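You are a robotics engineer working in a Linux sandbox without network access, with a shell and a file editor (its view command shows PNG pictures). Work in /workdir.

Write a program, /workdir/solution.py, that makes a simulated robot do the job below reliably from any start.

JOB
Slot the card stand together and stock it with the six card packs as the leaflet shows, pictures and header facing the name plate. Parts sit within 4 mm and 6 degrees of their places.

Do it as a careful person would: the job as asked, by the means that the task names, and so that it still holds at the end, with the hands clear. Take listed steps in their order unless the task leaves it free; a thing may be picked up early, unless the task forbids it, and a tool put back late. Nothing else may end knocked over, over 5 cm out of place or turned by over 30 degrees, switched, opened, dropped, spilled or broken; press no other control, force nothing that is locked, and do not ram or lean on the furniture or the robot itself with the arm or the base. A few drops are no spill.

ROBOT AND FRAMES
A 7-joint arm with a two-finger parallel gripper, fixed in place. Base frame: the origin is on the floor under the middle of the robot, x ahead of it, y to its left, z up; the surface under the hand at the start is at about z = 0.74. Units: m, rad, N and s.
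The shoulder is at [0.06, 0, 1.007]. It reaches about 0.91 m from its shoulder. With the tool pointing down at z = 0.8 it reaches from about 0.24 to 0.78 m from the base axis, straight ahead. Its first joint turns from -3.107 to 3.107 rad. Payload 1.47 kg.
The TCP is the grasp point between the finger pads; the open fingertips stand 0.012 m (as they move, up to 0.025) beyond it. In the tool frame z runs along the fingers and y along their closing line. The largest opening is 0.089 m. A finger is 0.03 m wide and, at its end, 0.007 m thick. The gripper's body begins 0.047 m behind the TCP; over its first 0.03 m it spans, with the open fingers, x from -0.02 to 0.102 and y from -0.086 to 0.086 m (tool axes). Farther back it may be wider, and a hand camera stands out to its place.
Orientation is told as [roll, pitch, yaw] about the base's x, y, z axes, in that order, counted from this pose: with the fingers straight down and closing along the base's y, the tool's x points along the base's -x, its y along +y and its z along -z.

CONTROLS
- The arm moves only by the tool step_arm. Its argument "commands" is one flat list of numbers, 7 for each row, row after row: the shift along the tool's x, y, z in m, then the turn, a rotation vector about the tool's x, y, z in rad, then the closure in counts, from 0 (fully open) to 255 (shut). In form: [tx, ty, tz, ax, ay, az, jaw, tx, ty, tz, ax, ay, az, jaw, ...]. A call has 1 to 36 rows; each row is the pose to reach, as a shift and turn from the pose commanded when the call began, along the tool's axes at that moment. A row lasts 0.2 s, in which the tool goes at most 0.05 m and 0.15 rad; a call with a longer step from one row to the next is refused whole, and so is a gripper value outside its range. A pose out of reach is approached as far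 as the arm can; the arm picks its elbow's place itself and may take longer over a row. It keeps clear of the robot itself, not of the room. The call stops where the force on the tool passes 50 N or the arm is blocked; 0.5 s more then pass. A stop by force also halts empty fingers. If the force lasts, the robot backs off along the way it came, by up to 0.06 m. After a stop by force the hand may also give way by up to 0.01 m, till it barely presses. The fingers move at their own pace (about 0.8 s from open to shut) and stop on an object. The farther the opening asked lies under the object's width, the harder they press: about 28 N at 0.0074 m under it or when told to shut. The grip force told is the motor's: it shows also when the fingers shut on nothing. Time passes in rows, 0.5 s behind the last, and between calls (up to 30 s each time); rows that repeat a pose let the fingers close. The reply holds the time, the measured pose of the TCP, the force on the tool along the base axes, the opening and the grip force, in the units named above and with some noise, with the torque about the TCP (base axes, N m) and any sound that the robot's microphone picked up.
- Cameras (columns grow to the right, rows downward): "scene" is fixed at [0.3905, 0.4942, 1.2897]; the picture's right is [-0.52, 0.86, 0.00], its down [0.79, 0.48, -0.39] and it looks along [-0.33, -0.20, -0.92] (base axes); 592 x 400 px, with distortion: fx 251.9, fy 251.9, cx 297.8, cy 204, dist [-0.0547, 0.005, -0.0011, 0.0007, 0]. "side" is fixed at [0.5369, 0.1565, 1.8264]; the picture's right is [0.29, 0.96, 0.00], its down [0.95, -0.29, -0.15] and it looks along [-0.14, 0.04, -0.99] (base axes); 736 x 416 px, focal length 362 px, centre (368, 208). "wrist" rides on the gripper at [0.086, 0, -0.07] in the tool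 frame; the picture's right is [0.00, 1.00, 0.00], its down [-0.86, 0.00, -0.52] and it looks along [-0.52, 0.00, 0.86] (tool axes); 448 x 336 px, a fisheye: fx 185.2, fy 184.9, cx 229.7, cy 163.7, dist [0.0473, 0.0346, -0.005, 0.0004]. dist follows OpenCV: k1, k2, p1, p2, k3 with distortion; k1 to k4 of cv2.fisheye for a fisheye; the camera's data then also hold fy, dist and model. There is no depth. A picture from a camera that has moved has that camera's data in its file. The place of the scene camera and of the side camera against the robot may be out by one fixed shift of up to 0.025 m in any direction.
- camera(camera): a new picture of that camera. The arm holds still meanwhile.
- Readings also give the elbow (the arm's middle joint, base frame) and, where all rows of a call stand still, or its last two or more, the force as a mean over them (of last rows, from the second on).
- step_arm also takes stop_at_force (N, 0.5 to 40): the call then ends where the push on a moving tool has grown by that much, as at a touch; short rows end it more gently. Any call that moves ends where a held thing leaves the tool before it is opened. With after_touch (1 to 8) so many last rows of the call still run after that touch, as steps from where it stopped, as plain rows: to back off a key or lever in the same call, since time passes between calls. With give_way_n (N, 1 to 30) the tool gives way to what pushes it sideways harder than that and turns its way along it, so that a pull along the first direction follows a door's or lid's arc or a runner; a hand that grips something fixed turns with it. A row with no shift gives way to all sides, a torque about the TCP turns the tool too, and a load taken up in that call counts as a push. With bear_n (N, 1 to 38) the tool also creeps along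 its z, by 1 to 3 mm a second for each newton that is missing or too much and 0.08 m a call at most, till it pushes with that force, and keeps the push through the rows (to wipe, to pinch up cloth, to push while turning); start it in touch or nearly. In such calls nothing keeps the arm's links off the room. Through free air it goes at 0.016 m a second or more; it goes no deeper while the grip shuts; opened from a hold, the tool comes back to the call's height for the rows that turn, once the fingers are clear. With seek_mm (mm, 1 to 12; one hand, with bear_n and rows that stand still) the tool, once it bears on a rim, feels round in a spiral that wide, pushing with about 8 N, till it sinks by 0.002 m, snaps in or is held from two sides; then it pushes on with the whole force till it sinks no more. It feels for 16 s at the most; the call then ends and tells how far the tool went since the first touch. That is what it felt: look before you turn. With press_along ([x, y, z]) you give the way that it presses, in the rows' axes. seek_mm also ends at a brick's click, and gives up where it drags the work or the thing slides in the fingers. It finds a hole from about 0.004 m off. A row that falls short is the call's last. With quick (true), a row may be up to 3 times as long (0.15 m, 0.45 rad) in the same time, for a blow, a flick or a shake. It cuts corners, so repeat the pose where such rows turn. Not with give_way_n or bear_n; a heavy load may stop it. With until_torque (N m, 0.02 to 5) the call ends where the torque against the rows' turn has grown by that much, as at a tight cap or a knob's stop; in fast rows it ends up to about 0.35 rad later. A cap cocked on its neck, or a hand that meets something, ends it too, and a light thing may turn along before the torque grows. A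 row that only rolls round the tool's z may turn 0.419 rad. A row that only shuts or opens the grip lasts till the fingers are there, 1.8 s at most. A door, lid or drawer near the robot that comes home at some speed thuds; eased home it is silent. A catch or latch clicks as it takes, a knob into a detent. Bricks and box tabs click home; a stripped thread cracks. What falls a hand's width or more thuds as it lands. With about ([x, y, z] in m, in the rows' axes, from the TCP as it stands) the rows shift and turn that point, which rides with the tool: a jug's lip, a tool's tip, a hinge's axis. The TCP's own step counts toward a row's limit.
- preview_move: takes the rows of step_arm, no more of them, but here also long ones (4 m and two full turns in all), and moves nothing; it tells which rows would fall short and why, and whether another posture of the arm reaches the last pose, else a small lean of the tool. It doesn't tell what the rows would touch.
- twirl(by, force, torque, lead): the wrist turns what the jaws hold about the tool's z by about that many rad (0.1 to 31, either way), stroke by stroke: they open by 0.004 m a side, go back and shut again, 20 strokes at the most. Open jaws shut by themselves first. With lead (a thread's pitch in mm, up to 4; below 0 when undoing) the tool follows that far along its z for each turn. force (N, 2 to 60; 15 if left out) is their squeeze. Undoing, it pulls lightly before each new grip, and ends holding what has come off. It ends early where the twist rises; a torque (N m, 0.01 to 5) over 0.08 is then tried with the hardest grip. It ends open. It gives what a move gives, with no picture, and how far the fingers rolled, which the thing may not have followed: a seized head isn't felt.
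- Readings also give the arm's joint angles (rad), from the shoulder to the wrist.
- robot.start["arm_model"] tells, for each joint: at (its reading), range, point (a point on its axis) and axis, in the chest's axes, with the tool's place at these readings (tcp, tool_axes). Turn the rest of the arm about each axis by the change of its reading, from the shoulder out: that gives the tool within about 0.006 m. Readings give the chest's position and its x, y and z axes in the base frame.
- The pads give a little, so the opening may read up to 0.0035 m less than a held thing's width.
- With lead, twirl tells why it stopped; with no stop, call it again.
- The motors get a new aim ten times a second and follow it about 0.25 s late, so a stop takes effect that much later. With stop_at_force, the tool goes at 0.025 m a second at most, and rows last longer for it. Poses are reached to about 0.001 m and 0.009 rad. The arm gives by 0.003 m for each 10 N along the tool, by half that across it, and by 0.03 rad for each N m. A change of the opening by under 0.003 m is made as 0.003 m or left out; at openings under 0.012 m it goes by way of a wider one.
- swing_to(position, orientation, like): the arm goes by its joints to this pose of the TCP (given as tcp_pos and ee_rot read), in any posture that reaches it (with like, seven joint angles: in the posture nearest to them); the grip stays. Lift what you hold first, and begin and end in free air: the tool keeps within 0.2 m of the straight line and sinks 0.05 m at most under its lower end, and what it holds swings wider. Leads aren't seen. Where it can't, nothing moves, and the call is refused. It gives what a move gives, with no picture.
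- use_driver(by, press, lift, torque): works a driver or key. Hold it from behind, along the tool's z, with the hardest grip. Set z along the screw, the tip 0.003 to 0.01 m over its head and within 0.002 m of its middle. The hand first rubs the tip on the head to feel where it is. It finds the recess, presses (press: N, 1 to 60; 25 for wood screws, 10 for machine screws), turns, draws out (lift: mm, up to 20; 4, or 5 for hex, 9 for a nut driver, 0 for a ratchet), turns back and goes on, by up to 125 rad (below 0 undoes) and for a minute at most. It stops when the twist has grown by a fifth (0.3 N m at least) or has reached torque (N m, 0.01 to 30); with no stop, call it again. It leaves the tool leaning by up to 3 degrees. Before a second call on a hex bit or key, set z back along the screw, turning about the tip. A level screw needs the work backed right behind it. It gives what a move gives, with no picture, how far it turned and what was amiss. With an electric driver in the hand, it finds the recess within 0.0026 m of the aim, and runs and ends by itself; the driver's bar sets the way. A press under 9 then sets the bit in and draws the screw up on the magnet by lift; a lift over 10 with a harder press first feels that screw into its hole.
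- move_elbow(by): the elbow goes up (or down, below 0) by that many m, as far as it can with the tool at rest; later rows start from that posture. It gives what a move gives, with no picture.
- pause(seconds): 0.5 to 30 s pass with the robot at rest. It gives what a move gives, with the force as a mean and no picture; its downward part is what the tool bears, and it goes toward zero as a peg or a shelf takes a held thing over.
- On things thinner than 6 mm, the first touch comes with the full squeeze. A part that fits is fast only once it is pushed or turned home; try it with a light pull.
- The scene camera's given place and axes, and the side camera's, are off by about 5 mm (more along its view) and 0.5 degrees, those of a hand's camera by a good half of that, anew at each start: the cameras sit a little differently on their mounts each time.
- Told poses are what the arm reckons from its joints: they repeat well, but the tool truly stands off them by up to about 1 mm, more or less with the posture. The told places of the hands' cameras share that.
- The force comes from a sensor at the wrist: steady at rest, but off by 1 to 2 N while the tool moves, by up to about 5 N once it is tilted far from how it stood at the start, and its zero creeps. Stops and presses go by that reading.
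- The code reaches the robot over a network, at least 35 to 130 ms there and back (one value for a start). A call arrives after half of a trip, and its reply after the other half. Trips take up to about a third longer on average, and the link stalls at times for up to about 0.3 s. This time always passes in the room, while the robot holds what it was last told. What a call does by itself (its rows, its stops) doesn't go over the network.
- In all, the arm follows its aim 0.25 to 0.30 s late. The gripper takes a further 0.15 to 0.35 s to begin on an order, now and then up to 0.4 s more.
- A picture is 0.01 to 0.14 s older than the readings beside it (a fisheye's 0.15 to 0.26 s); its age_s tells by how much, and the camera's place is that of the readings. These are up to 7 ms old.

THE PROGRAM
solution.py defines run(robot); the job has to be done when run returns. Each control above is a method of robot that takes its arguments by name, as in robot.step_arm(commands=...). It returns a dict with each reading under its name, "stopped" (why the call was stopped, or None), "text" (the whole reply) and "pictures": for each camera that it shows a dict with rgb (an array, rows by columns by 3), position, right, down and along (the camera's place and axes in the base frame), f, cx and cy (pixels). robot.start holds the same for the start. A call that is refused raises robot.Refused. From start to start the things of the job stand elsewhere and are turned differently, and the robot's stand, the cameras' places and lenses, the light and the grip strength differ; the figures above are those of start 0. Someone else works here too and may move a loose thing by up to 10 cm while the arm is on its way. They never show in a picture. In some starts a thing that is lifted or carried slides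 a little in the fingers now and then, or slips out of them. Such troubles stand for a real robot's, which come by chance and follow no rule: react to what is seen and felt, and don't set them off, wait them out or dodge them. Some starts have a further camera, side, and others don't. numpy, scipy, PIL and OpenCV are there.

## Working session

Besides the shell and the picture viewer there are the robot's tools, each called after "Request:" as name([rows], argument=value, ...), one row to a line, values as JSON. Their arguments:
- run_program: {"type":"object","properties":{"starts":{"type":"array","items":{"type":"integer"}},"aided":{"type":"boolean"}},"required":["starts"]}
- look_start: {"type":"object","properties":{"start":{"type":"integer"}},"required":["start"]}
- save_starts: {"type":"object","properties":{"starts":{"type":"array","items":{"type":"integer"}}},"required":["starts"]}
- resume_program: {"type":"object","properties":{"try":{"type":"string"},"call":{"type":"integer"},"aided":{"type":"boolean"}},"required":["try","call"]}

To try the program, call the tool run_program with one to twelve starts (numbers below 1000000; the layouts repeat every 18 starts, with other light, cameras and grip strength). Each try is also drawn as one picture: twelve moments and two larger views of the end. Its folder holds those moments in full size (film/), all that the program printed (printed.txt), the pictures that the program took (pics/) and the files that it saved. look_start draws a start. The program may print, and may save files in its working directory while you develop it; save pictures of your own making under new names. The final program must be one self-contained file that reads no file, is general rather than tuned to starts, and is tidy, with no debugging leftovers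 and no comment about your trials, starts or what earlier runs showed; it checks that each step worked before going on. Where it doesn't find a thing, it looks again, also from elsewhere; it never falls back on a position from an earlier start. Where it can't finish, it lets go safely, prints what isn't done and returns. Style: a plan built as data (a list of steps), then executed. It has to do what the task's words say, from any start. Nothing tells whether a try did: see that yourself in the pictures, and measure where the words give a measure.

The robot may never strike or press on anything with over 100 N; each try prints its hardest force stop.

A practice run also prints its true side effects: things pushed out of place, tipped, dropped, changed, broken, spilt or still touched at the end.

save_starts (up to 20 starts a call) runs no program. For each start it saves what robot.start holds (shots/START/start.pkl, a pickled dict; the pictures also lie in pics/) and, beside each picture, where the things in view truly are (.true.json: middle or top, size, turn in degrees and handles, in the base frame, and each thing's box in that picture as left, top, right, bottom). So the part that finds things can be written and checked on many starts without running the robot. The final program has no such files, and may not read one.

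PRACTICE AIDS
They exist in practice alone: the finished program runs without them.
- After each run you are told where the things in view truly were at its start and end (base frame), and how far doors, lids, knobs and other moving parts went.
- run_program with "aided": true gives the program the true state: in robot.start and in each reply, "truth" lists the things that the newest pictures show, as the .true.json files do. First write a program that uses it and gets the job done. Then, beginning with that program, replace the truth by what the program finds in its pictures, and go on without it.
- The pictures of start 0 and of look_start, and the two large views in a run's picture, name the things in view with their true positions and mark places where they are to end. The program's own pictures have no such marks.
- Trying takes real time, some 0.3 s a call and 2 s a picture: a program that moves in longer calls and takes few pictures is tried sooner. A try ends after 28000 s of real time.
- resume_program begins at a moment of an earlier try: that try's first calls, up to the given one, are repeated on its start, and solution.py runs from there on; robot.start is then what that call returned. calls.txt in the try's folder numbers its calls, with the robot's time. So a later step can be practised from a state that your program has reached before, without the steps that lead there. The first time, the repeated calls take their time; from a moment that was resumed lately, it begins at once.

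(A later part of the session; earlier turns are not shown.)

```bash
cd /workdir; cat src/a_geometry.py src/b_parts.py src/g_arm.py src/h_plan.py
```

```text
"""Slots the card stand together and stocks it with the six card packs.

The hand's camera finds every part by fitting its known shape to the pictures. PLAN lists the steps in the leaflet's
order. For each one a Worker picks a grip and a free way, measures the part in the fingers against the stand, lowers it
by feel and checks where it ended. After any trouble it looks again and plans anew from what it sees.
"""
import contextlib
import functools
import itertools
from collections import namedtuple

import cv2
import numpy as np
from scipy.ndimage import distance_transform_edt
from scipy.spatial.transform import Rotation

MM = 0.001
DEG = np.pi / 180
X, Y, Z = np.eye(3)


class Trouble(Exception):
    """Something did not go as it should."""


# Pictures that make no sense can also upset the arithmetic.
TROUBLES = Trouble, ArithmeticError, LookupError, ValueError


# ---------------------------------------------------------------- poses

def frame(rotation=np.eye(3), position=(0, 0, 0)):
    pose = np.eye(4)
    pose[:3, :3], pose[:3, 3] = rotation, position
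    return pose


def shift(x=0.0, y=0.0, z=0.0):
    return frame(position=(x, y, z))


def turn(axis, angle):
    return frame(Rotation.from_rotvec(np.multiply(axis, angle)).as_matrix())


def flat(x, y, z, yaw):
    return shift(x, y, z) @ turn(Z, yaw)


def twist(step):
    return frame(Rotation.from_rotvec(step[3:]).as_matrix(), step[:3])


def untwist(pose):
    return np.r_[pose[:3, 3], Rotation.from_matrix(pose[:3, :3]).as_rotvec()]


def inverse(pose):
    return frame(pose[:3, :3].T, -pose[:3, :3].T @ pose[:3, 3])


def apply(pose, points):
    return np.asarray(points) @ pose[:3, :3].T + pose[:3, 3]


def dot(a, b):
    return np.einsum("...j,...j", a, b)


def unit(vectors):
    return vectors / (np.linalg.norm(vectors, axis=-1, keepdims=True) + 1e-12)


def yaw_of(pose):
    return np.arctan2(pose[1, 0], pose[0, 0])


def lean_of(tools):
    return np.arccos(np.clip(-tools[..., 2, 2], -1, 1))


def wrap(angle):
    return (angle + np.pi) % (2 * np.pi) - np.pi


def apart(a, b):
    """Distance and angle between two poses."""
    step = untwist(inverse(a) @ b)
    return np.linalg.norm(step[:3]), np.linalg.norm(step[3:])


# ---------------------------------------------------------------- shapes

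EDGE_SPACING = 1.25 * MM


def box(x, y, z):
    """A box from its spans in mm, as its middle and half size in m."""
    spans = np.array([x, y, z], float) * MM
    return np.array([spans.mean(1), np.ptp(spans, axis=1) / 2])


def within(boxes, points):
    return (np.abs(points[:, None] - boxes[:, 0]) < boxes[:, 1]).all(2).any(1)


def lowest(pose, boxes):
    return (apply(pose, boxes[:, 0])[:, 2] - boxes[:, 1] @ np.abs(pose[2, :3])).min()


def oblong(u, v):
    return [(u[0], v[0]), (u[1], v[0]), (u[1], v[1]), (u[0], v[1])]


def prism(outline, axis, span, only=None):
    """Edges of an anticlockwise outline (mm) drawn out along an axis.

    An edge is its two ends and, for each of its faces, the normal and the way across.
    """
    w, u, v = np.roll(np.eye(3), -axis, axis=0)
    ring = [(a * u + b * v) * MM for a, b in outline]
    low, high = (w * s * MM for s in span)
    edges = []
    for k, here in enumerate(ring):
        before, after = ring[k - 1], ring[(k + 1) % len(ring)]
        out, last = unit(np.cross(after - here, w)), unit(np.cross(here - before, w))
        depth = -out * min(np.ptp(np.array(ring) @ out), 0.03)
        edges.append((here + high, after + high, w, depth, out, low - high))
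        edges.append((here + low, after + low, -w, depth, out, high - low))
        if np.cross(last, out) @ w > 0.5:
            edges.append((here + low, here + high, last, before - here, out, after - here))
    return [e for e in edges if only is None or only((e[0] + e[1]) / 2 / MM)]


def mark(outline, axis, level, facing):
    """Edges of an outline drawn on a face."""
    edges = prism(outline, axis, (level, level))
    normal = np.eye(3)[axis] * facing
    return [(a, b, normal, across, normal, -unit(across)) for a, b, n, across, _, _ in edges if n[axis] > 0.5]


class Shape:
    """A thing's edges, as points to look for in pictures, and the boxes that it fills."""

    def __init__(self, edges, boxes):
        self.boxes = np.array(boxes)
        rows, order = [], []
        for a, b, *faces in edges:
            half = max(0, int((np.linalg.norm(b - a) / 2 - 1.2 * MM) / EDGE_SPACING))
            ticks, tangent = range(-half, half + 1), unit(b - a)
            order += ticks
            rows += [[(a + b) / 2 + tangent * k * EDGE_SPACING, tangent, *faces] for k in ticks]
        rows = np.array(rows).reshape(-1, 6, 3)
        self.points, self.tangents, self.order = rows[:, 0], rows[:, 1], np.array(order, int)
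        self.normals, self.across = rows[:, [2, 4]], rows[:, [3, 5]]


class Body:
    """A thing with a pose, which may ride on another."""

    def __init__(self, name, shape, pose, parent=None):
        self.name, self.shape, self.local, self.parent = name, shape, pose, parent

    @property
    def pose(self):
        return self.local if self.parent is None else self.parent.pose @ self.local

    def put(self, pose, parent=None):
        self.parent = parent
        self.local = pose if parent is None else inverse(parent.pose) @ pose

    def chain(self):
        return [self] + (self.parent.chain() if self.parent else [])

# ---------------------------------------------------------------- the robot

SHOULDER = np.array([0.06, 0.0, 1.007])
DOWN = frame(np.diag([-1.0, 1.0, -1.0]))
CAMERA = shift(0.0863, 0, -0.0687) @ turn(Y, -31.18 * DEG) @ turn(Z, 90 * DEG)
FULL_OPENING = 0.0889


def fingertip(width):
    """How far the fingertips stand beyond the TCP at an opening."""
    return np.sqrt(0.055 ** 2 - (width / 2 - 0.009) ** 2) - 0.0299


@functools.lru_cache(maxsize=64)
def hand_boxes(width):
    """The hand in the tool frame: each finger from its pad up, then body and wrist, and last the camera."""
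    half, tip = width / 2 / MM, fingertip(width) / MM
    boxes = []
    for side in (1, -1):
        for wide, y, z in ((15.5, (0, 7), (39, 0)), (9, (7, 13.5), (39, 9.5)), (15.5, (0, 18), (52, 38)),
                           (13, (0, 35), (72, 51))):
            boxes.append(box((-wide, wide), (side * (half + y[0]), side * (half + y[1])), (tip - z[0], tip - z[1])))
        boxes.append(box((-8, 8), (side * 30, side * (52 + 0.78 * half)), (-85, -33 - 0.3 * half)))
    return np.array(boxes + [box((-27, 27), (-52, 52), (-90, -45)), box((-36, 36), (-52, 52), (-150, -90)),
                             box((-58, -30), (-22, 22), (-123, -81)), box((-52, 52), (-52, 52), (-290, -150)),
                             box((70, 113), (-14, 14), (-102, -62)), box((30, 80), (-7, 7), (-135, -88))])


def reach_left(tool):
    """How much farther the arm could stretch at this pose."""
    axis = tool[..., :3, 2]
    wrist = tool[..., :3, 3] - 0.247 * axis - SHOULDER
    return 0.6488 - np.hypot((wrist * axis).sum(-1), np.linalg.norm(np.cross(wrist, axis), axis=-1) - 0.076)


WRIST_BOXES = np.array([box((-62, 125), (-70, 70), (-60, 55))])
FOREARM_BOXES = np.array([box((-330, 0), (-65, 65), (-62, 62))])
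UPPER_ARM, FOREARM = 0.2977, 0.3512


def arm_links(tool):
    """Pose and boxes of the wrist and of the forearm, with the elbow up."""
    axis = tool[:3, 2]
    top = tool[:3, 3] - 0.247 * axis - SHOULDER
    outward = top
    for _ in range(3):
        across = unit(outward - axis * (outward @ axis))
        wrist = top - 0.076 * across
        span, sideways = np.linalg.norm(wrist), unit(np.cross(Z, wrist))
        bend = np.arccos(min(1, (FOREARM ** 2 + span ** 2 - UPPER_ARM ** 2) / (2 * FOREARM * span)))
        forearm, outward = (unit(wrist) * np.cos(a) + np.cross(sideways, unit(wrist)) * np.sin(a)
                            for a in (bend, bend + 0.22))
    return [(frame(np.array([across, np.cross(axis, across), axis]).T, SHOULDER + wrist), WRIST_BOXES),
            (frame(np.array([forearm, sideways, np.cross(forearm, sideways)]).T, SHOULDER + wrist), FOREARM_BOXES)]


# ---------------------------------------------------------------- the kit (mm)

TABLE, MAT = 0.740, 0.746
PLY = (-2.5, 2.5)
SLOT_ROWS = (-52.5, -17.5, 17.5, 52.5)
STEP_TOPS = (42, 76, 110, 144)


def notch(middle, mouth, floor):
    """A slot with a chamfered mouth, as it is met going anticlockwise round a panel."""
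    way = np.sign(floor - mouth)
    half = [(4.7, mouth), (3.2, mouth + 3 * way), (3.2, floor)]
    return [(middle - way * w, v) for w, v in half] + [(middle + way * w, v) for w, v in half[::-1]]


def side_shape(inward):
    outline = [(-65, 11.5), (-55, 11.5), (-55, 0), (55, 0), (55, 11.5), (65, 11.5)]
    boxes, edges = [box(PLY, (-55, 55), (0, 12))], []
    for row, top in zip(SLOT_ROWS[::-1], STEP_TOPS[::-1]):
        outline += [(min(row + 13.1, 65), top), *notch(row, top, top - 16), (max(row - 12.4, -65), top)]
        boxes.append(box(PLY, (row - 12.4, 65), (max(top - 34, 11.5), top)))
        if top > STEP_TOPS[0]:
            boxes.append(box(PLY, (row - 17, row), (top - 34, top - 17)))
            ledge = sorted((2.5 * inward, 9.5 * inward)), (row - 28.5, row - 6.5), (top - 64, top - 59)
            boxes.append(box(*ledge))
            edges += prism(oblong(*ledge[:2]), 2, ledge[2], lambda at: abs(at[0]) > 4 and at[2] > top - 60)
    return Shape(edges + prism(outline, 0, PLY), boxes)


def panel_shape(height, depth, arch=0):
    top = [(80 * np.cos(a), height + arch * np.sin(a)) for a in np.linspace(0, np.pi, 15)] if arch else []
    outline = [(-98, 0), *notch(-85, 0, depth), *notch(85, 0, depth), (98, 0), (98, height), *top, (-98, height)]
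    boxes = [box((-98, 98), PLY, (0, height))]
    boxes += [box((-x, x), PLY, (height, z - 0.3)) for x, z in top[1:7]]
    return Shape(prism([(z, x) for x, z in outline[::-1]], 1, PLY), boxes)


def block_shape(*blocks, marks=(), only=None):
    edges = [edge for x, y, z in blocks for edge in prism(oblong(x, y), 2, z, only)]
    return Shape(edges + list(marks), [box(*block) for block in blocks])


PLINTH = block_shape(((-105, 105), (-75, 75), (-18, 0)), only=lambda at: at[2] > -5 and at[1] > -70,
                     marks=[edge for x in (-85, 85) for edge in mark(oblong((x - 3.2, x + 3.2), (-56, 56)), 2, 0, 1)])
LEFT_SIDE, RIGHT_SIDE = side_shape(1), side_shape(-1)
LOW_RAIL, TALL_RAIL, HEADER = panel_shape(38, 12.5), panel_shape(72, 46.5), panel_shape(100, 46.5, arch=25)
SHELF = block_shape(((-81, 81), (-14.4, 14.4), (0, 4)), ((-2, 2), (-14.4, 14.4), (4, 53)))
PACK = block_shape(((-38, 38), (-10, 10), (-38, 38)), marks=mark(oblong((-30.5, 30.5), (-30.5, 30.5)), 1, -10, -1))
FRONT = PACK.normals[..., 1] < -0.5
PACK.across[FRONT] = 7.5 * MM * unit(PACK.across[FRONT])
RACK = block_shape(((-60, 60), (-14, 264), (0, 18)), only=lambda at: at[2] > 10)
LEAFLET = block_shape(((-211, 211), (0, 303), (-4, 0)))

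SHAPES = {"left side": LEFT_SIDE, "right side": RIGHT_SIDE, "low rail": LOW_RAIL, "tall rail": TALL_RAIL,
          "header": HEADER, "shelf": SHELF, "rose pack": PACK, "sunflower pack": PACK, "strawberry pack": PACK}

FIXTURES = PLINTH, RACK
PLYWOOD = LEFT_SIDE, RIGHT_SIDE, LOW_RAIL, TALL_RAIL, SHELF
QUARTERS = [turn(Y, k * 90 * DEG) for k in range(4)]
HALF_TURN = turn(Z, np.pi)
FLIPS = np.eye(4), HALF_TURN

# How a thing may be found on a level face.
LIES = {shape: [np.eye(4), *(turn(axis, angle * DEG) for axis in axes for angle in (-90, 90))] for shape, axes in (
    (PLINTH, ()), (RACK, ()), (PACK, [X]), (SHELF, [X]), (LOW_RAIL, [X]), (TALL_RAIL, [X]), (HEADER, [X]),
    (LEFT_SIDE, [Y]), (RIGHT_SIDE, [Y]))}

# How a part may be set down on the mat, best first.
RESTS = {shape: LIES[shape][1:] for shape in (LEFT_SIDE, RIGHT_SIDE, LOW_RAIL, TALL_RAIL, HEADER)}
RESTS.update({SHELF: LIES[SHELF], PACK: LIES[PACK] + QUARTERS[1:]})
RESTS = {shape: [shift(*-apply(lie, shape.points.mean(0))[:2], -lowest(lie, shape.boxes)) @ lie for lie in lies]
         for shape, lies in RESTS.items()}

# How a panel can stand in a slot of the rack.
STANCES = {shape: [np.eye(4), *(shift(z=0.098) @ QUARTERS[k] @ shift(z=-height / 2) for k in (1, 3))]
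           for shape, height in ((LOW_RAIL, 0.038), (TALL_RAIL, 0.072), (HEADER, 0.1))}
STANCES.update({shape: [turn(Z, -90 * DEG), turn(Z, -90 * DEG) @ shift(z=0.065) @ turn(X, -90 * DEG) @ shift(z=-0.072)]
                for shape in (LEFT_SIDE, RIGHT_SIDE)})

# The panels as they are packed, in the frame of the rack, whose origin lies on the mat under the first slot.
RACK_SLOTS = [(name, flat(0, y * MM, 0.006, yaw * DEG)) for name, y, yaw in (
    ("low rail", 0, 0), ("tall rail", 45, 0), ("tall rail", 90, 0),
    ("left side", 140, -90), ("right side", 195, -90), ("header", 250, 0))]

# The bench, in a frame on the middle of the mat: mat, table and the bounds of the working space.
BENCH = block_shape(((-389, 389), (-284, 284), (-6, 0)), ((-670, 620), (-300, 590), (-50, -6)),
                    ((650, 700), (-900, 900), (0, 900)), only=lambda at: at[2] > -1 and at[0] < 400)
MAT_SIZE = 2 * BENCH.boxes[0, 1, :2]
LEAFLET_PLACE = shift(0, 0.0843, 0.0036) @ turn(X, 60 * DEG)


# ---------------------------------------------------------------- the arm

class Arm:
    """Moves the tool and keeps track of where it was told to be (aim) and where it is (tool)."""

    def __init__(self, robot):
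        self.robot, self.reading = robot, robot.start
        self.jaw, self.holding, self.correction = 0.0, None, np.eye(4)
        self.aim = self.tool

    @property
    def told(self):
        return frame(Rotation.from_euler("xyz", self.reading["ee_rot"]).as_matrix(), self.reading["tcp_pos"]) @ DOWN

    @property
    def tool(self):
        return self.correction @ self.told

    @property
    def width(self):
        return self.reading["width"]

    @property
    def spin(self):
        """The wrist's spin as in to_polar, but counted on past half a turn where the last joint is."""
        joint = -self.reading["joint angles"][6]
        return joint + wrap(to_polar(self.aim)[5] - joint)

    def correct(self, tool):
        """Takes note of where the tool truly is."""
        self.aim = tool @ inverse(self.tool) @ self.aim
        self.correction = tool @ inverse(self.told)

    def call(self, control, **arguments):
        try:
            return getattr(self.robot, control)(**arguments)
        except self.robot.Refused as refusal:
            raise Trouble(f"the robot refused: {refusal}") from refusal

    def send(self, poses, **options):
        """One call. Gives why it stopped, or None."""
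        back = inverse(self.aim)
        rows = [float(value) for pose in poses for value in (*untwist(back @ pose), self.jaw)]
        self.reading = self.call("step_arm", commands=rows, **options)
        distance, angle = apart(self.tool, poses[-1])
        stopped = self.reading["stopped"] or ("it fell short" if distance > 0.005 or angle > 0.04 else None)
        if not stopped:
            self.aim = poses[-1]
        elif "stop_at_force" in options:
            way = untwist(back @ poses[-1])
            self.aim = self.aim @ twist(way * ((back @ self.tool)[:3, 3] @ way[:3]) / (way[:3] @ way[:3]))
        if stopped and ("stop_at_force" not in options or apart(self.aim, self.tool)[0] > 0.003):
            self.aim = self.tool
        gone = "left the tool" in (stopped or "")
        if self.holding and (gone or self.width < max(self.holding - 0.002, self.holding / 2)):
            self.holding = None
            raise Trouble("the part slipped out of the fingers")
        return stopped

    def follow(self, poses, speed):
        """Goes through the poses, easing in and out, at most at this speed in m/s."""
        poses = [self.aim, *poses]
        steps = [untwist(inverse(a) @ b) for a, b in zip(poses, poses[1:])]
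        marks = np.cumsum([0] + [max(np.linalg.norm(s[:3]), 0.2 * np.linalg.norm(s[3:]), 1e-6) for s in steps])
        stride, at, k, rows = 0.0, 0.0, 0, []
        while at < marks[-1]:
            stride = min(0.2 * speed, 0.028, stride + 0.006, 0.003 + np.sqrt(0.01 * (marks[-1] - at)))
            at = min(at + stride, marks[-1])
            k = min(np.searchsorted(marks, at, "right"), len(steps)) - 1
            rows.append(poses[k] @ twist(steps[k] * (at - marks[k]) / (marks[k + 1] - marks[k])))
        rows.append(poses[-1])
        for first in range(0, len(rows), 36):
            stopped = self.send(rows[first:first + 36])
            if stopped:
                raise Trouble(f"a move stopped: {stopped}")
        self.aim = self.aim @ twist(0.3 * untwist(inverse(self.aim) @ self.tool))

    def move(self, pose, speed=0.06):
        self.follow([pose], speed)

    def feel(self, pose, force, speed=0.025):
        """Goes straight to the pose unless it meets this force; tells whether it did."""
        poses = line(self.aim, pose, 0.2 * speed)
        return any(self.send(poses[first:first + 36], stop_at_force=force) for first in range(0, len(poses), 36))

    def open_to(self, width):
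        self.jaw, self.holding = float(np.clip(255 * (1 - width / FULL_OPENING), 0, 255)), None
        self.send([self.aim] * 2)

    def raise_elbow(self):
        if abs(self.reading["joint angles"][2]) > 0.5:
            self.reading = self.call("move_elbow", by=0.3)

    def unwind(self):
        """Swings back into the plain posture, high above the bench, if the shoulder has wound itself up."""
        if abs(self.reading["joint angles"][2]) > 1.4:
            polar, spin = to_polar(self.aim), np.clip(self.spin, -2.5, 2.5)
            self.follow(arch_over(self.aim, self.aim, 1.1, self.spin)[0] or [self.aim], 0.14)
            pose = from_polar((0.45, polar[1], 1.12, 0, 0, spin))
            angles = Rotation.from_matrix((pose @ DOWN)[:3, :3]).as_euler("xyz")
            self.reading = self.call("swing_to", position=pose[:3, 3].tolist(), orientation=angles.tolist(),
                                     like=[float(polar[1]), -0.1, 0, 1.7, 0, 1.5, float(-spin)])
            self.correction, self.aim = np.eye(4), pose

    def look(self, mount):
        return Picture(self.call("camera", camera="wrist")["pictures"]["wrist"], mount, self.width)


# ---------------------------------------------------------------- the plan

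# place: in mm from the middle of the plinth's top, with the name plate towards -y.
# aim: how far from that place to steer. way: where the part pauses on its way down, from the aim.
Step = namedtuple("Step", "action part place aim way reversible", defaults=("", None, (0, 0, 0), (), False))
TIERS = (("rose", 35, 74), ("sunflower", 0, 40), ("strawberry", -35, 6))
FITTINGS = [
    Step("install", "left side", (-85, 0, -11), way=((0, 0, 22),)),
    Step("install", "right side", (85, 0, -11), way=((0, 0, 22),)),
    Step("install", "low rail", (0, -52.5, 2.7), way=((0, 0, 39),), reversible=True),
    Step("install", "tall rail", (0, -17.5, 2.7), way=((0, 0, 73),), reversible=True),
    Step("install", "tall rail", (0, 17.5, 36.7), way=((0, 0, 73),), reversible=True),
    Step("install", "header", (0, 52.5, 70.7), way=((0, 0, 73),)),
    *(Step("install", "shelf", (0, y, z), (0, 0.8, 0), ((0, -28, 76), (0, -5, 44), (0, 0, 42)), reversible=True)
      for _, y, z in TIERS),
    *(Step("install", f"{kind} pack", (42 * side, y, z + 43), (1.5 * side, 0, 2.5), ((0, -30, 62), (0, 0, 62)))
      for kind, y, z in TIERS for side in (-1, 1)),
]
PLAN = [Step("survey"), Step("gather"), *FITTINGS, Step("inspect")]
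```

```bash
cd /workdir; cat src/i_eyes.py src/e_room.py; cat src/z_dev.py src/z_resume.py src/z_drop2.py | cut -c1-220
```

```text
# ---------------------------------------------------------------- keeping track of the bench

SWAY = give(1.2, 1.2, 0.8, 0.1, 0.1, 0.1)
MOUNTING = give(2, 2, 3, 0.3, 0.3, 0.3)
SEATED = give(0.7, 0.7, 0.4, 0.7, 0.7, 0.5)
STANDING = give(0.4, 0.4, 0, 0, 0, 0.2)
TOLERANCE = 3.2 * MM, 5 * DEG

# Where the camera goes to survey the bench, and what it looks at, in the bench's frame.
VIEWS = (((0.15, -0.22, 0.36), (0.17, -0.18, 0)), ((0.38, -0.25, 0.34), (0.33, -0.15, 0)),
         ((0.43, -0.02, 0.34), (0.33, -0.07, 0)), ((0.15, 0.04, 0.34), (0.22, -0.03, 0)),
         ((-0.12, 0.0, 0.36), (-0.12, -0.06, 0)), ((-0.31, -0.19, 0.36), (-0.24, -0.14, 0)))


def looseness(body):
    """How far a thing at rest may be from where it is thought to be."""
    return SEATED if body.parent else leeway(body, 1.5, 1.5 if settled(body) is None else 0.3)


class Watcher:
    """Moves the hand and its camera about, and keeps a picture of the bench in mind."""

    def __init__(self, robot):
        self.arm = Arm(robot)
        self.mount = Body("camera", None, CAMERA)
        self.things, self.missing, self.placed = [], [], {}
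        self.bench = self.rack = self.plinth = self.white = self.held = None
        self.rounds = itertools.cycle(((-100, 0, 100), (-70, 30, 130), (-130, -30, 70)))

    def room(self, *without):
        return Room([body for body in self.things if body not in without])

    def loose(self):
        return [body for body in self.things if body.shape in GRIPS and body.parent is None]

    def movable(self):
        """The things that may move by themselves: not the bench, nor the parts that later ones have built in."""
        built_in = [body for body in list(self.placed.values())[:-1] if body.shape is not PACK]
        return [body for body in self.things[2:] if body not in built_in]

    def go(self, pose, speed=0.14, floor=MAT + 0.085):
        """Takes the hand, with what it holds, over everything to a pose."""
        arm = self.arm
        load = [(np.eye(4), hand_boxes(round(arm.width, 3)))]
        arm.correct(arm.told)
        if self.held:
            load.append((self.held.local, self.held.shape.boxes))
        else:
            arm.unwind()
        up, across, down = route(self.room(self.held), load, arm.aim, pose, arm.spin, floor)
        if lean_of(pose) > 30 * DEG and down:
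            arm.follow([arm.aim, *up, *across], speed)
            arm.raise_elbow()
            up = across = []
        arm.follow([*up, *across, *down, pose], speed)
        arm.raise_elbow()

    def spread(self, width):
        """Sets the opening, after lifting the hand as far as that needs."""
        room, arm = self.room(), self.arm
        lifts = [shift(z=height) @ arm.aim for height in np.arange(0, 0.1, 0.01)]
        clear = next((pose for pose in lifts if room.gap(pose, hand_boxes(width)) > 0.003), lifts[0])
        if clear is not lifts[0]:
            arm.move(clear)
        arm.open_to(width)

    def look(self):
        picture = self.arm.look(self.mount)
        if self.held:
            self.held.parent = picture.hand
        return picture

    def measure(self, free):
        """Takes a picture, places the hand by all that it shows, and fits what is free."""
        picture = self.look()
        found = fit([picture], self.things[2:], self.things, {picture.hand: SWAY, **free})
        self.arm.correct(picture.hand.pose)
        return picture, found

    def views(self, sights):
        """Pictures from these places, or from as little higher as leaves the hand room."""
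        pictures, room = [], self.room()
        for eye, target, spins in sights:
            for pose in (vantage(eye + lift * Z, target, spins) for lift in np.arange(0, 0.16, 0.02)):
                if min(room.gap(pose, hand_boxes(0.004)), room.arm_gap(pose)) > 0.027:
                    self.go(pose, floor=MAT + 0.17)
                    pictures.append(self.look())
                    break
        return pictures

    def circle(self, target, spins=(-100, 0, 100)):
        """Pictures of a place from several sides."""
        bearing = np.arctan2(target[1], target[0] - SHOULDER[0])
        return self.views((target + 0.27 * Z + 0.11 * turn(Z, bearing + spin * DEG)[:3, 0], target, (spin,))
                          for spin in sorted(spins, reverse=bool(self.arm.spin > 0)))

    def tour(self, spins=range(-150, 151, 30)):
        """Pictures of the whole bench."""
        return self.views((*apply(self.bench.pose, view), spins) for view in VIEWS)

    def find_bench(self):
        """Looks down from high up till it has seen the whole mat. Gives the last picture."""
        blue, bearing = blue_ground(self.look()), to_polar(self.arm.aim)[1]
        for swing in (0, 0, 25, -25, 60, -60, 100, -100):
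            if blue.sum() > 300:
                bearing = np.arctan2(*(GROUND[blue].mean(0) - SHOULDER)[1::-1])
            eye = apply(flat(SHOULDER[0], 0, 1.2, np.clip(bearing + swing * DEG, -2.6, 2.6)), 0.44 * X)
            pose = vantage(eye, eye - Z, (0,), 0)
            self.arm.follow(sum(arch_over(self.arm.aim, pose, 1.09, self.arm.spin), []), 0.16)
            picture = self.look()
            blue |= blue_ground(picture)
            pose = mat_frame(GROUND[blue]) if blue.sum() > 2000 else None
            if pose is not None:
                self.bench = Body("bench", BENCH, pose)
                self.things = [self.bench, Body("leaflet", LEAFLET, pose @ LEAFLET_PLACE)]
                return picture
        raise Trouble("the mat is nowhere to be seen")

    def calibrate(self, pictures):
        """Fits mat, leaflet and the camera's mount together, from several guesses of how deep the camera sits."""
        bench, leaflet = self.things
        guess, fits = bench.pose, []
        for depth in (-11, -6, -1, 4, 9):
            bench.local, leaflet.local, self.mount.local = guess, guess @ LEAFLET_PLACE, CAMERA @ shift(z=depth * MM)
            for size in (6, 3):
                free = {bench: give(size, size, yaw=size / 6), leaflet: give(size, size, size / 3, 1, 0, size / 6),
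                        self.mount: MOUNTING}
                found = fit(pictures, self.things, self.things, free)
            fits.append((sum(found.values())[0].sum(), depth, bench.local, leaflet.local, self.mount.local))
        bench.local, leaflet.local, self.mount.local = max(fits)[2:]

    def adjust(self, pictures, mount=False):
        """Fits all things, and the hand in each picture, to these pictures."""
        free = {self.mount: MOUNTING} if mount else {}
        free.update({picture.hand: 0.6 * SWAY for picture in pictures})
        free.update({body: looseness(body) for body in self.movable()})
        return fit(pictures, self.things[2:], self.things, free)

    def lose(self, body):
        """Notes that a thing, with what rides on it, is not where it was."""
        self.missing.append([body] + [other for other in self.things if body in other.chain()[1:]])
        self.things = [other for other in self.things if other not in self.missing[-1]]

    def hints(self, body):
        """Where a lost thing is likely to be: where it was, and the slots and places that take it."""
        poses = [body.pose] if body.pose[2, 3] else []
        if poses and body.shape in GRIPS:
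            poses += [self.rack.pose @ slot for name, slot in RACK_SLOTS if name == body.name]
            poses += [self.place(step) for step in FITTINGS if step.part == body.name]
        return poses

    def place(self, step):
        return self.plinth.pose @ shift(*np.multiply(step.place, MM))

    def in_place(self, step, body, distance, angle):
        middle = shift(*body.shape.boxes[:, 0].mean(0))
        errors = [apart(self.place(step) @ flip @ middle, body.pose @ middle) for flip in FLIPS[:1 + step.reversible]]
        return np.less(errors, (distance, angle)).all(1).any()

    def read(self, pictures, body):
        """Sets a pack's pose right by its print. Tells whether it had been wrong."""
        change = true_turn(pictures, body, self.things) if body.shape is PACK else None
        if change is not None:
            body.local = body.local @ change
        return change is not None

    def locate(self, pictures):
        """Searches these pictures for what is missing, for as long as that finds more."""
        found = []
        while self.missing:
            sights, count = [Sight(picture, self.white, self.things) for picture in pictures], len(found)
            for family in list(self.missing):
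                body, before = family[0], family[0].pose
                if find(sights, family, self.things, self.hints(body)):
                    self.missing.remove(family)
                    self.things += family
                    found.append((body, before))
                    for sight, member in itertools.product(sights, family):
                        sight.cover(member.name, member.pose, member.shape.boxes)
                else:
                    body.put(before)
            if len(found) == count:
                break
        for body, before in found:
            pose = settled(body)
            body.put(body.pose if pose is None else pose)
            if body.shape is PACK:
                body.put(max(body.pose @ QUARTERS, key=lambda pose: pose[:3, 2] @ before[:3, 2]))
                self.read(pictures, body)

    def search(self, pictures, *targets):
        """Locates what is missing. While something is not found, looks round the targets, then over the whole bench."""
        self.locate(pictures)
        further = [functools.partial(self.circle, target, (-150, -50, 50, 150)) for target in targets]
        for more in further + [functools.partial(self.tour, spins) for spins in ((-30, 0, 30), (-120, 120))]:
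            if self.missing:
                pictures = pictures + more()
                self.locate(pictures)
        return pictures

    def survey(self):
        """Finds the bench, then the rack with its panels and the plinth, then the shelves and the packs."""
        self.arm.open_to(0.004)
        pictures = [self.find_bench(), *self.tour()]
        self.white = white_of(pictures)
        self.calibrate(pictures)
        self.rack, self.plinth = Body("rack", RACK, np.eye(4)), Body("plinth", PLINTH, np.eye(4))
        panels = [Body(name, SHAPES[name], slot, self.rack) for name, slot in RACK_SLOTS]
        self.missing = [[self.rack, *panels], [self.plinth]]
        pictures = self.search(pictures)
        if self.missing:
            raise Trouble(f"the {self.missing[0][0].name} is nowhere to be seen")
        pictures += self.circle(self.plinth.pose[:3, 3])
        self.adjust(pictures, mount=True)
        self.missing = [[Body(step.part, SHAPES[step.part], np.eye(4))]
                        for step in FITTINGS[::-1] if SHAPES[step.part] in (SHELF, PACK)]
        self.adjust(self.search(pictures), mount=True)

    def take_stock(self, target):
        """Looks round a place, finds again what has moved, and notes which parts are still in the stand.

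        The boards in the stand lie in shade: one counts as gone only if it is looked at, and then found elsewhere.
        """
        self.spread(0.004)
        pictures = self.circle(target, next(self.rounds))
        shaded = [body for body in self.placed.values() if body.shape is not PACK]
        for body, found in self.adjust(pictures).items():
            judged = body not in shaded or np.linalg.norm(body.pose[:3, 3] - target) < 0.02
            if judged and body in self.movable() and amiss(found, 0.6 if body in self.loose() else 0.45):
                self.lose(body)
        pictures = self.search(pictures, target)
        for family in [family for family in self.missing if family[0] in shaded]:
            self.missing.remove(family)
            self.things += family
        self.adjust(pictures)
        for step, body in list(self.placed.items()):
            if body not in self.things or not self.in_place(step, body, 0.008, 10 * DEG):
                body.put(self.placed.pop(step).pose)
        for step, body in itertools.product(FITTINGS, self.loose()):
            if body.name == step.part and step not in self.placed and self.in_place(step, body, *TOLERANCE):
                self.placed[step] = body
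        for body in self.placed.values():
            body.put(body.pose, self.plinth)
        return pictures

# ---------------------------------------------------------------- room for the hand

class Room:
    """The boxes that the hand has to keep clear of."""

    def __init__(self, bodies):
        self.bodies = bodies
        self.axes = np.array([body.pose[:3, :3] for body in bodies for _ in body.shape.boxes])
        self.middles = np.concatenate([apply(body.pose, body.shape.boxes[:, 0]) for body in bodies])
        self.halves = np.concatenate([body.shape.boxes[:, 1] for body in bodies])

    def gap(self, pose, boxes, enough=0.03):
        """The least distance between these boxes and the room; below zero where they overlap."""
        spans = self.middles - apply(pose, boxes[:, 0])[:, None]
        outside = np.maximum(np.abs(np.einsum("nmj,mjk->nmk", spans, self.axes)) - self.halves, 0)
        radii = np.linalg.norm(boxes[:, 1], axis=1)[:, None]
        mine, theirs = np.nonzero(np.linalg.norm(outside, axis=2) - radii < enough)
        if not len(mine):
            return enough
        other = np.einsum("ji,pjk->pki", pose[:3, :3], self.axes[theirs])
        own = np.broadcast_to(np.eye(3), other.shape)
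        axes = np.concatenate([own, other, np.cross(own[:, :, None], other[:, None]).reshape(-1, 9, 3)], axis=1)
        length = np.linalg.norm(axes, axis=2)
        distance = np.abs(np.einsum("paj,pj->pa", axes, spans[mine, theirs] @ pose[:3, :3]))
        distance -= np.einsum("paj,pj->pa", np.abs(axes), boxes[mine, 1])
        distance -= np.einsum("pak,pk->pa", np.abs(np.einsum("paj,pkj->pak", axes, other)), self.halves[theirs])
        return min(enough, np.where(length > 0.05, distance / (length + 1e-9), -1).max(1).min())

    def arm_gap(self, tool):
        """The same for the wrist and the forearm, less an allowance for the elbow's swing."""
        return min(self.gap(pose, boxes, 0.04) for pose, boxes in arm_links(tool)) - 0.01

    def inland(self, points, outline):
        """How far points are inside the outline of one of the bench's boxes."""
        bench = next(body for body in self.bodies if body.shape is BENCH)
        return (outline[1] - np.abs(apply(inverse(bench.pose), points) - outline[0]))[..., :2].min(-1)

    def over_mat(self, points, margin):
        return (self.inland(points, BENCH.boxes[0]) > margin).all()

    def hazard(self, points):
        """How likely a part that falls at these points is to go over the table's edge, or to send a pack over it."""
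        packs = [body.pose[:3, 3] for body in self.bodies if body.shape is PACK and body.parent is None]
        ways = [np.linalg.norm((points - by)[..., :2], axis=-1) + self.inland(by, BENCH.boxes[1])
                for by in (points, *packs)]
        return np.exp(-np.array(ways) / 0.07).sum(0)


def radius_of(pose):
    return np.linalg.norm((pose[:3, 3] - SHOULDER)[:2])


def to_polar(tool):
    """A tool pose as radius, bearing and height, its lean and its spin, the last two as the arm sees them."""
    x, y, _ = tool[:3, 3] - SHOULDER
    bearing = np.arctan2(y, x)
    rotation = turn(Z, -bearing) @ tool @ DOWN
    axis = np.cross(Z, rotation[:3, 2])
    lean = unit(axis) * np.arctan2(np.linalg.norm(axis), rotation[2, 2])
    spin = wrap(yaw_of(turn(lean, -1) @ rotation) - np.pi)
    return np.array([np.hypot(x, y), bearing, tool[2, 3], lean[0], lean[1], spin])


def from_polar(polar):
    radius, bearing, height, lean_x, lean_y, spin = polar
    rotation = turn((lean_x, lean_y, 0), 1) @ turn(Z, spin + np.pi) @ DOWN
    return flat(SHOULDER[0], 0, height, bearing) @ shift(radius) @ rotation


def within_reach(polar, spare=0.01):
    """The pose, drawn in towards the shoulder as far as the arm needs."""
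    polar = np.array(polar)
    while reach_left(from_polar(polar)) < spare and polar[0] > 0.3:
        polar[0] -= 0.003
    return from_polar(polar)


def line(start, end, stride=0.02):
    """Poses along the straight way from one pose to another."""
    distance, angle = apart(start, end)
    count = int(max(distance / stride, angle / (4 * stride))) + 1
    step = untwist(inverse(start) @ end)
    return [start @ twist(step * k / count) for k in range(1, count + 1)]


def strain(tools):
    """How awkward poses are for the arm: leaning, stretched out, folded up or at the end of the wrist's turn."""
    spans = (tools[..., :3, 3] - SHOULDER) * (1, 1, 0)
    outward, across, along = unit(spans), tools[..., :3, 0], tools[..., :3, 2]
    lean = lean_of(tools)
    spin = np.abs(np.arctan2(np.cross(outward, across)[..., 2], (outward * across).sum(-1)))
    room_behind = np.linalg.norm(spans, axis=-1) - 0.35 * (outward * along).sum(-1)
    spare = reach_left(tools)
    cost = (lean / (45 * DEG)) ** 2 + 2 * np.clip(1 - spare / 0.015, 0, 1) + 2 * np.clip((spin / DEG - 160) / 12, 0, 1)
    cost = cost + 30 * np.clip(0.4 - room_behind, 0, None) * np.clip(lean / (20 * DEG), 0, 1) ** 2
    return np.where((lean > 66 * DEG) | (spare < MM) | (across[..., 2] < -0.6), np.inf, cost)


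def vantage(eye, target, spins, squint=17 * DEG):
    """The easiest tool pose from which the camera looks from about this place at the target, past the fingers."""
    along = unit(np.subtract(target, eye))
    poses = []
    for spin in spins:
        inward = -turn(Z, np.arctan2(eye[1], eye[0] - SHOULDER[0]) + spin * DEG)[:3, 0]
        down = unit(inward - along * (inward @ along))
        wanted = frame(np.array([np.cross(down, along), down, along]).T, eye) @ turn(X, -squint) @ inverse(CAMERA)
        pose = within_reach(to_polar(wanted), 0.015)
        poses.append((strain(pose) + 15 * apart(pose, wanted)[0] + abs(spin) / 300, spin, pose))
    return min(poses)[2]


def arch_over(start, end, height, spin_from, swerve=0.0):
    """Three legs: up to a height, across round the shoulder with a swerve to one side, and down.

    The wrist stays within its turn.
    """
    first, last = to_polar(start), to_polar(end)
    first[5] = spin_from
    spare = min(0.01, reach_left(start), reach_left(end)) - 1e-4
    corners = [first, first.copy(), last.copy(), last]
    corners[1][2], corners[2][2] = max(height, first[2]), max(height, last[2])
    outwards, round_about = unit((last - first)[:2] * (1, 0.6))
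    legs = []
    for a, b, bow in zip(corners, corners[1:], np.outer((0, swerve, 0), (round_about, -outwards / 0.6, 0, 0, 0, 0))):
        count = int(np.linalg.norm((b - a + 2 * bow) * (1, 0.65, 1, 0.25, 0.25, 0.18)) / 0.015 + 0.95)
        parts = np.linspace(0, 1, count + 1)[1:]
        legs.append([within_reach(a + (b - a) * part + bow * np.sin(np.pi * part), spare) for part in parts])
    return legs


def route(room, load, start, end, spin_from, floor):
    """A low way above a floor that keeps the load, boxes with their seats on the tool, clear of the room.

    It begins with a step aside if something hangs over the start. A part is carried where a fall would do least harm.
    """
    def gap(tool):
        return min(room.arm_gap(tool), *(room.gap(tool @ seat, boxes) for seat, boxes in load))

    def clear(legs):
        return all(gap(pose) >= needs[k] for k in (1, 0, 2) for pose in legs[k][::-1])

    def risk(legs):
        points = np.reshape([pose[:3, 3] for pose in legs[1]], (-1, 3))
        return (room.hazard(points) + 0.1) @ (points[:, 2] - hang - MAT)

    needs = min(gap(start), 0.003) - 1.5 * MM, 0.025, min(gap(end), 0.003) - 1.5 * MM
    hang = max(tool[2, 3] - lowest(tool @ seat, boxes) for tool in (start, end) for seat, boxes in load)
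    heights = np.arange(max(floor + hang, min(start[2, 3], end[2, 3])), 1.3, 0.015)
    swerves = (0, 0.05, -0.05, 0.1, -0.1) if len(load) > 1 else (0,)
    for aside in [0 * X, *(far * turn(Z, k * 45 * DEG)[:3, 0] for far in (0.012, 0.03) for k in range(8))]:
        first, ways = line(start, shift(*aside) @ start, 0.006), []
        for swerve in swerves if min(map(gap, first)) >= needs[0] else ():
            arches = (arch_over(first[-1], end, height, spin_from, swerve) for height in heights)
            ways += itertools.islice(filter(clear, arches), 1)
        if ways:
            up, across, down = min(ways, key=risk)
            return first + up, across, down
    raise Trouble("there is no free way")


import pickle, traceback, builtins, sys, time
DETAIL = []; EVENTS = []
def note(*a): DETAIL.append(' '.join(map(str, a)))
def event(*a): note('**', *a); EVENTS.append(' '.join(map(str, a)))
np.set_printoptions(suppress=True, precision=2, linewidth=200)
def fmt(T): v = untwist(T); return np.r_[v[:3]/MM, v[3:]/DEG].round(1)
f1 = lambda v: ' '.join(f'{x:.1f}' for x in v)
NAMES = {v: k for k, v in list(globals().items()) if isinstance(v, Shape)}
_find = find
def find(sights, family, things, hints=()):
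    t = time.process_time(); r = _find(sights, family, things, hints); b = family[0]; v = sum(fit([s.picture for s in sights], family, things + family, {}).values())
    note('  find', b.name, r, len(sights), f'{share(v):.2f}/{v[1].sum():.0f} {time.process_time() - t:.0f}s', fmt(b.pose)); return r
Base = Worker
class Worker(Base):
    def __init__(self, robot):
        super().__init__(robot); self.log = []; globals()['W'] = self
        cam = robot.camera
        def camera(**k):
            r = cam(**k); self.raw = r; self.calls += 1; return r
        robot.camera = camera; self.calls = 0
        st = robot.step_arm; seen = set()
        def step_arm(**k):
            r = st(**k); self.calls += 1; lines = [x for x in r['text'].split('\n') if not any(x.startswith(y) for y in ('t:', 'tcp_pos', 'ee_rot', 'ft_force', 'mean force', 'wrist_t', 'width', 'grip_f', 'joint', 'elbow'
            key = ''.join(c for c in ' '.join(lines) if not c.isdigit())
            if key not in seen or 'heard' in key: seen.add(key); note('  >>', r['t'], lines, r['stopped'])
            return r
        robot.step_arm = step_arm
        feel = self.arm.feel
        def feel2(pose, *a):
            r = feel(pose, *a); note('  feel', r, f1(fmt(inverse(pose) @ self.arm.tool)), '|', f1(self.arm.reading['ft_force'])); return r
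        self.arm.feel = feel2
    def state(self):
        return [dict(name=b.name, shape=NAMES[b.shape], pose=b.pose, held=b is self.held, placed=b in self.placed.values(), parent=b.parent and b.parent.name) for b in self.things]
    def look(self):
        p = super().look(); self.pic = p; self.told = p.hand.pose; self.locals = {b: b.local for b in self.things}
        f = sys._getframe(1); names = []
        while f: names.append(f.f_code.co_name); f = f.f_back
        tag = next(n for n in names if n in ('survey', 'take_stock', 'measure_load', 'take', 'put', 'push'))
        self.log.append(dict(tag=tag, pic=self.raw['pictures']['wrist'], width=p.width, q=self.arm.reading['joint angles'], t=self.arm.reading['t'], truth=self.raw.get('truth'), before=self.state(), mount=self.mount.loca
        return p
    def measure(self, free):
        picture, found = super().measure(free); body = list(free)[-1]; l = self.log[-1]
        l.update(after=self.state(), name=body.name, index=self.things.index(body), hand=picture.hand.pose)
        out = f"{share(found[body]):.2f}/{found[body][1].sum():.0f} d[{f1(fmt(inverse(self.locals[body]) @ body.local))}] hand[{f1(fmt(inverse(self.told) @ picture.hand.pose)[:3])}]"
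        out += ' ' + ','.join(f'{b.name}:{share(v):.2f}' for b, v in found.items() if b is not body and amiss(v, .6))
        note(len(self.log) - 1, f"t{self.arm.reading['t']:.0f}", l['tag'], body.name, out)
        return picture, found
    def measure_load(self):
        super().measure_load(); d = fmt(inverse(self.locals[self.held]) @ self.held.local); e = inverse(self.pic.hand.pose) @ self.pic.entry['after'][self.pic.entry['index']]['pose']
        if apart(e, self.held.local)[0] > 1e-6: event('swung', self.held.name, f1(d))
    def adjust(self, pictures, mount=False):
        found = super().adjust(pictures, mount)
        for p in pictures: p.entry.update(hand=p.hand.pose, mount=self.mount.local, after=self.state())
        note('adjust', len(pictures), f'#{len(self.log)}', f1(fmt(inverse(CAMERA) @ self.mount.local)), ' '.join(f'{b.name[:4]}:{share(v):.2f}' for b, v in found.items())); return found
    def lose(self, body): event('lose', body.name); super().lose(body)
    def read(self, pictures, body):
        r = super().read(pictures, body)
        if r: (event if self.log[-1]['tag'] != 'survey' else note)('read turned', body.name)
        return r
    def shift_part(self, body, grip, goal, step):
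        T = body.pose @ GRIPS[body.shape][0][grip]
        (note if step else event)('move', body.name, 'final' if step else 'aside', f'w{GRIPS[body.shape][1][grip] * 1000:.0f} lean {lean_of(T) / DEG:.0f}>{lean_of(goal.tools[grip]) / DEG:.0f}')
        super().shift_part(body, grip, goal, step)
    def push(self, body, first, last):
        event('push', body.name, f1((last - first)[:2, 3] / MM)); super().push(body, first, last)
    def review(self, pictures, steps):
        n = len(self.redone); super().review(pictures, steps)
        if len(steps) == 1 or len(self.redone) > n: event('review', steps[0] and steps[0].part, 'redo', [s.part for s in self.redone[n:]])
    def free_hand(self):
        e = sys._getframe(1).f_locals.get('last')
        if e: event(f"t{self.arm.reading['t']:.0f} #{len(self.log)} TROUBLE", e, self.held and self.held.name, f'z{self.arm.tool[2, 3]:.3f}'); note('   at', [f.name for f in traceback.extract_tb(e.__traceback__)])
        super().free_hand()
_run = run
def run(robot):
    try: _run(robot)
    except Exception: print(traceback.format_exc()[-900:])
    finally:
        err = [np.abs(fmt(inverse(W.place(s)) @ b.pose)[:3]).max() for s, b in W.placed.items()]
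        for s, b in W.placed.items(): note('final', s.part, fmt(inverse(W.place(s)) @ b.pose))
        print('; '.join(EVENTS)[:1500], '| worst', max(err or [0]))
        pickle.dump(W.log, open('log.pkl', 'wb')); open('detail.txt', 'w').write('\n'.join(DETAIL))

STATE = {'state': [{'name': 'bench', 'shape': 'BENCH', 'pose': [[0.7142749149125591, 0.6998652341177234, -1.8855496573166126e-10, 0.5444614068710167], [-0.6998652341177232, 0.7142749149125593, -1.4040846389875046e-10, 0.
Resumed = Worker
class Worker(Resumed):
    def survey(self):
        self.things = [Body(s['name'], globals()[s['shape']], np.array(s['pose'])) for s in STATE['state']]
        self.bench = self.things[0]; self.rack, self.plinth = (next(b for b in self.things if b.name == k) for k in ('rack', 'plinth'))
        self.mount.local, self.white = np.array(STATE['mount']), np.array(STATE['white'])
        for s, b in zip(STATE['state'], self.things):
            if s['parent'] == 'rack': b.put(b.pose, self.rack)
        for st in FITTINGS:
            for s, b in zip(STATE['state'], self.things):
                if s['placed'] and b.name == st.part and self.in_place(st, b, .01, .2): self.placed[st] = b; b.put(b.pose, self.plinth)
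        self.arm.open_to(self.arm.width)
    def gather(self): pass

# dev only: lets go of panels on the way, to exercise the recovery
Logged = Worker
PLAN = [Step("survey"), Step("gather"), *FITTINGS[:2]]
class Worker(Logged):
    def __init__(self, robot):
        super().__init__(robot); self.dropped = set(); self.rng = np.random.default_rng(int(abs(robot.start['joint angles'][0]) * 1e3 + robot.start['pictures']['wrist']['rgb'].sum()) % 99991)
    def go(self, pose, speed=0.14, floor=MAT + 0.085):
        b, arm = self.held, self.arm
        if b and b.shape in STANCES and b not in self.dropped and self.rng.random() < 2:
            self.dropped.add(b)
            legs = route(self.room(b), [(np.eye(4), hand_boxes(round(arm.width, 3))), (b.local, b.shape.boxes)], arm.aim, pose, arm.spin, floor)
            P = sum(legs, []); k = int(len(P) * self.rng.uniform(.15, 1)) + 1
            arm.follow(P[:k], speed); w = arm.width; arm.open_to(w + .004); arm.open_to(0)
            raise Trouble('test drop')
        if b: self.dropped.add(b)
        super().go(pose, speed, floor)
    def attempt(self, step):
        self.fails = 0
        return super().attempt(step)
    def take_stock(self, target):
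        self.fails += 1
        if self.fails > 4: raise RuntimeError('gave up')
        return super().take_stock(target)
```

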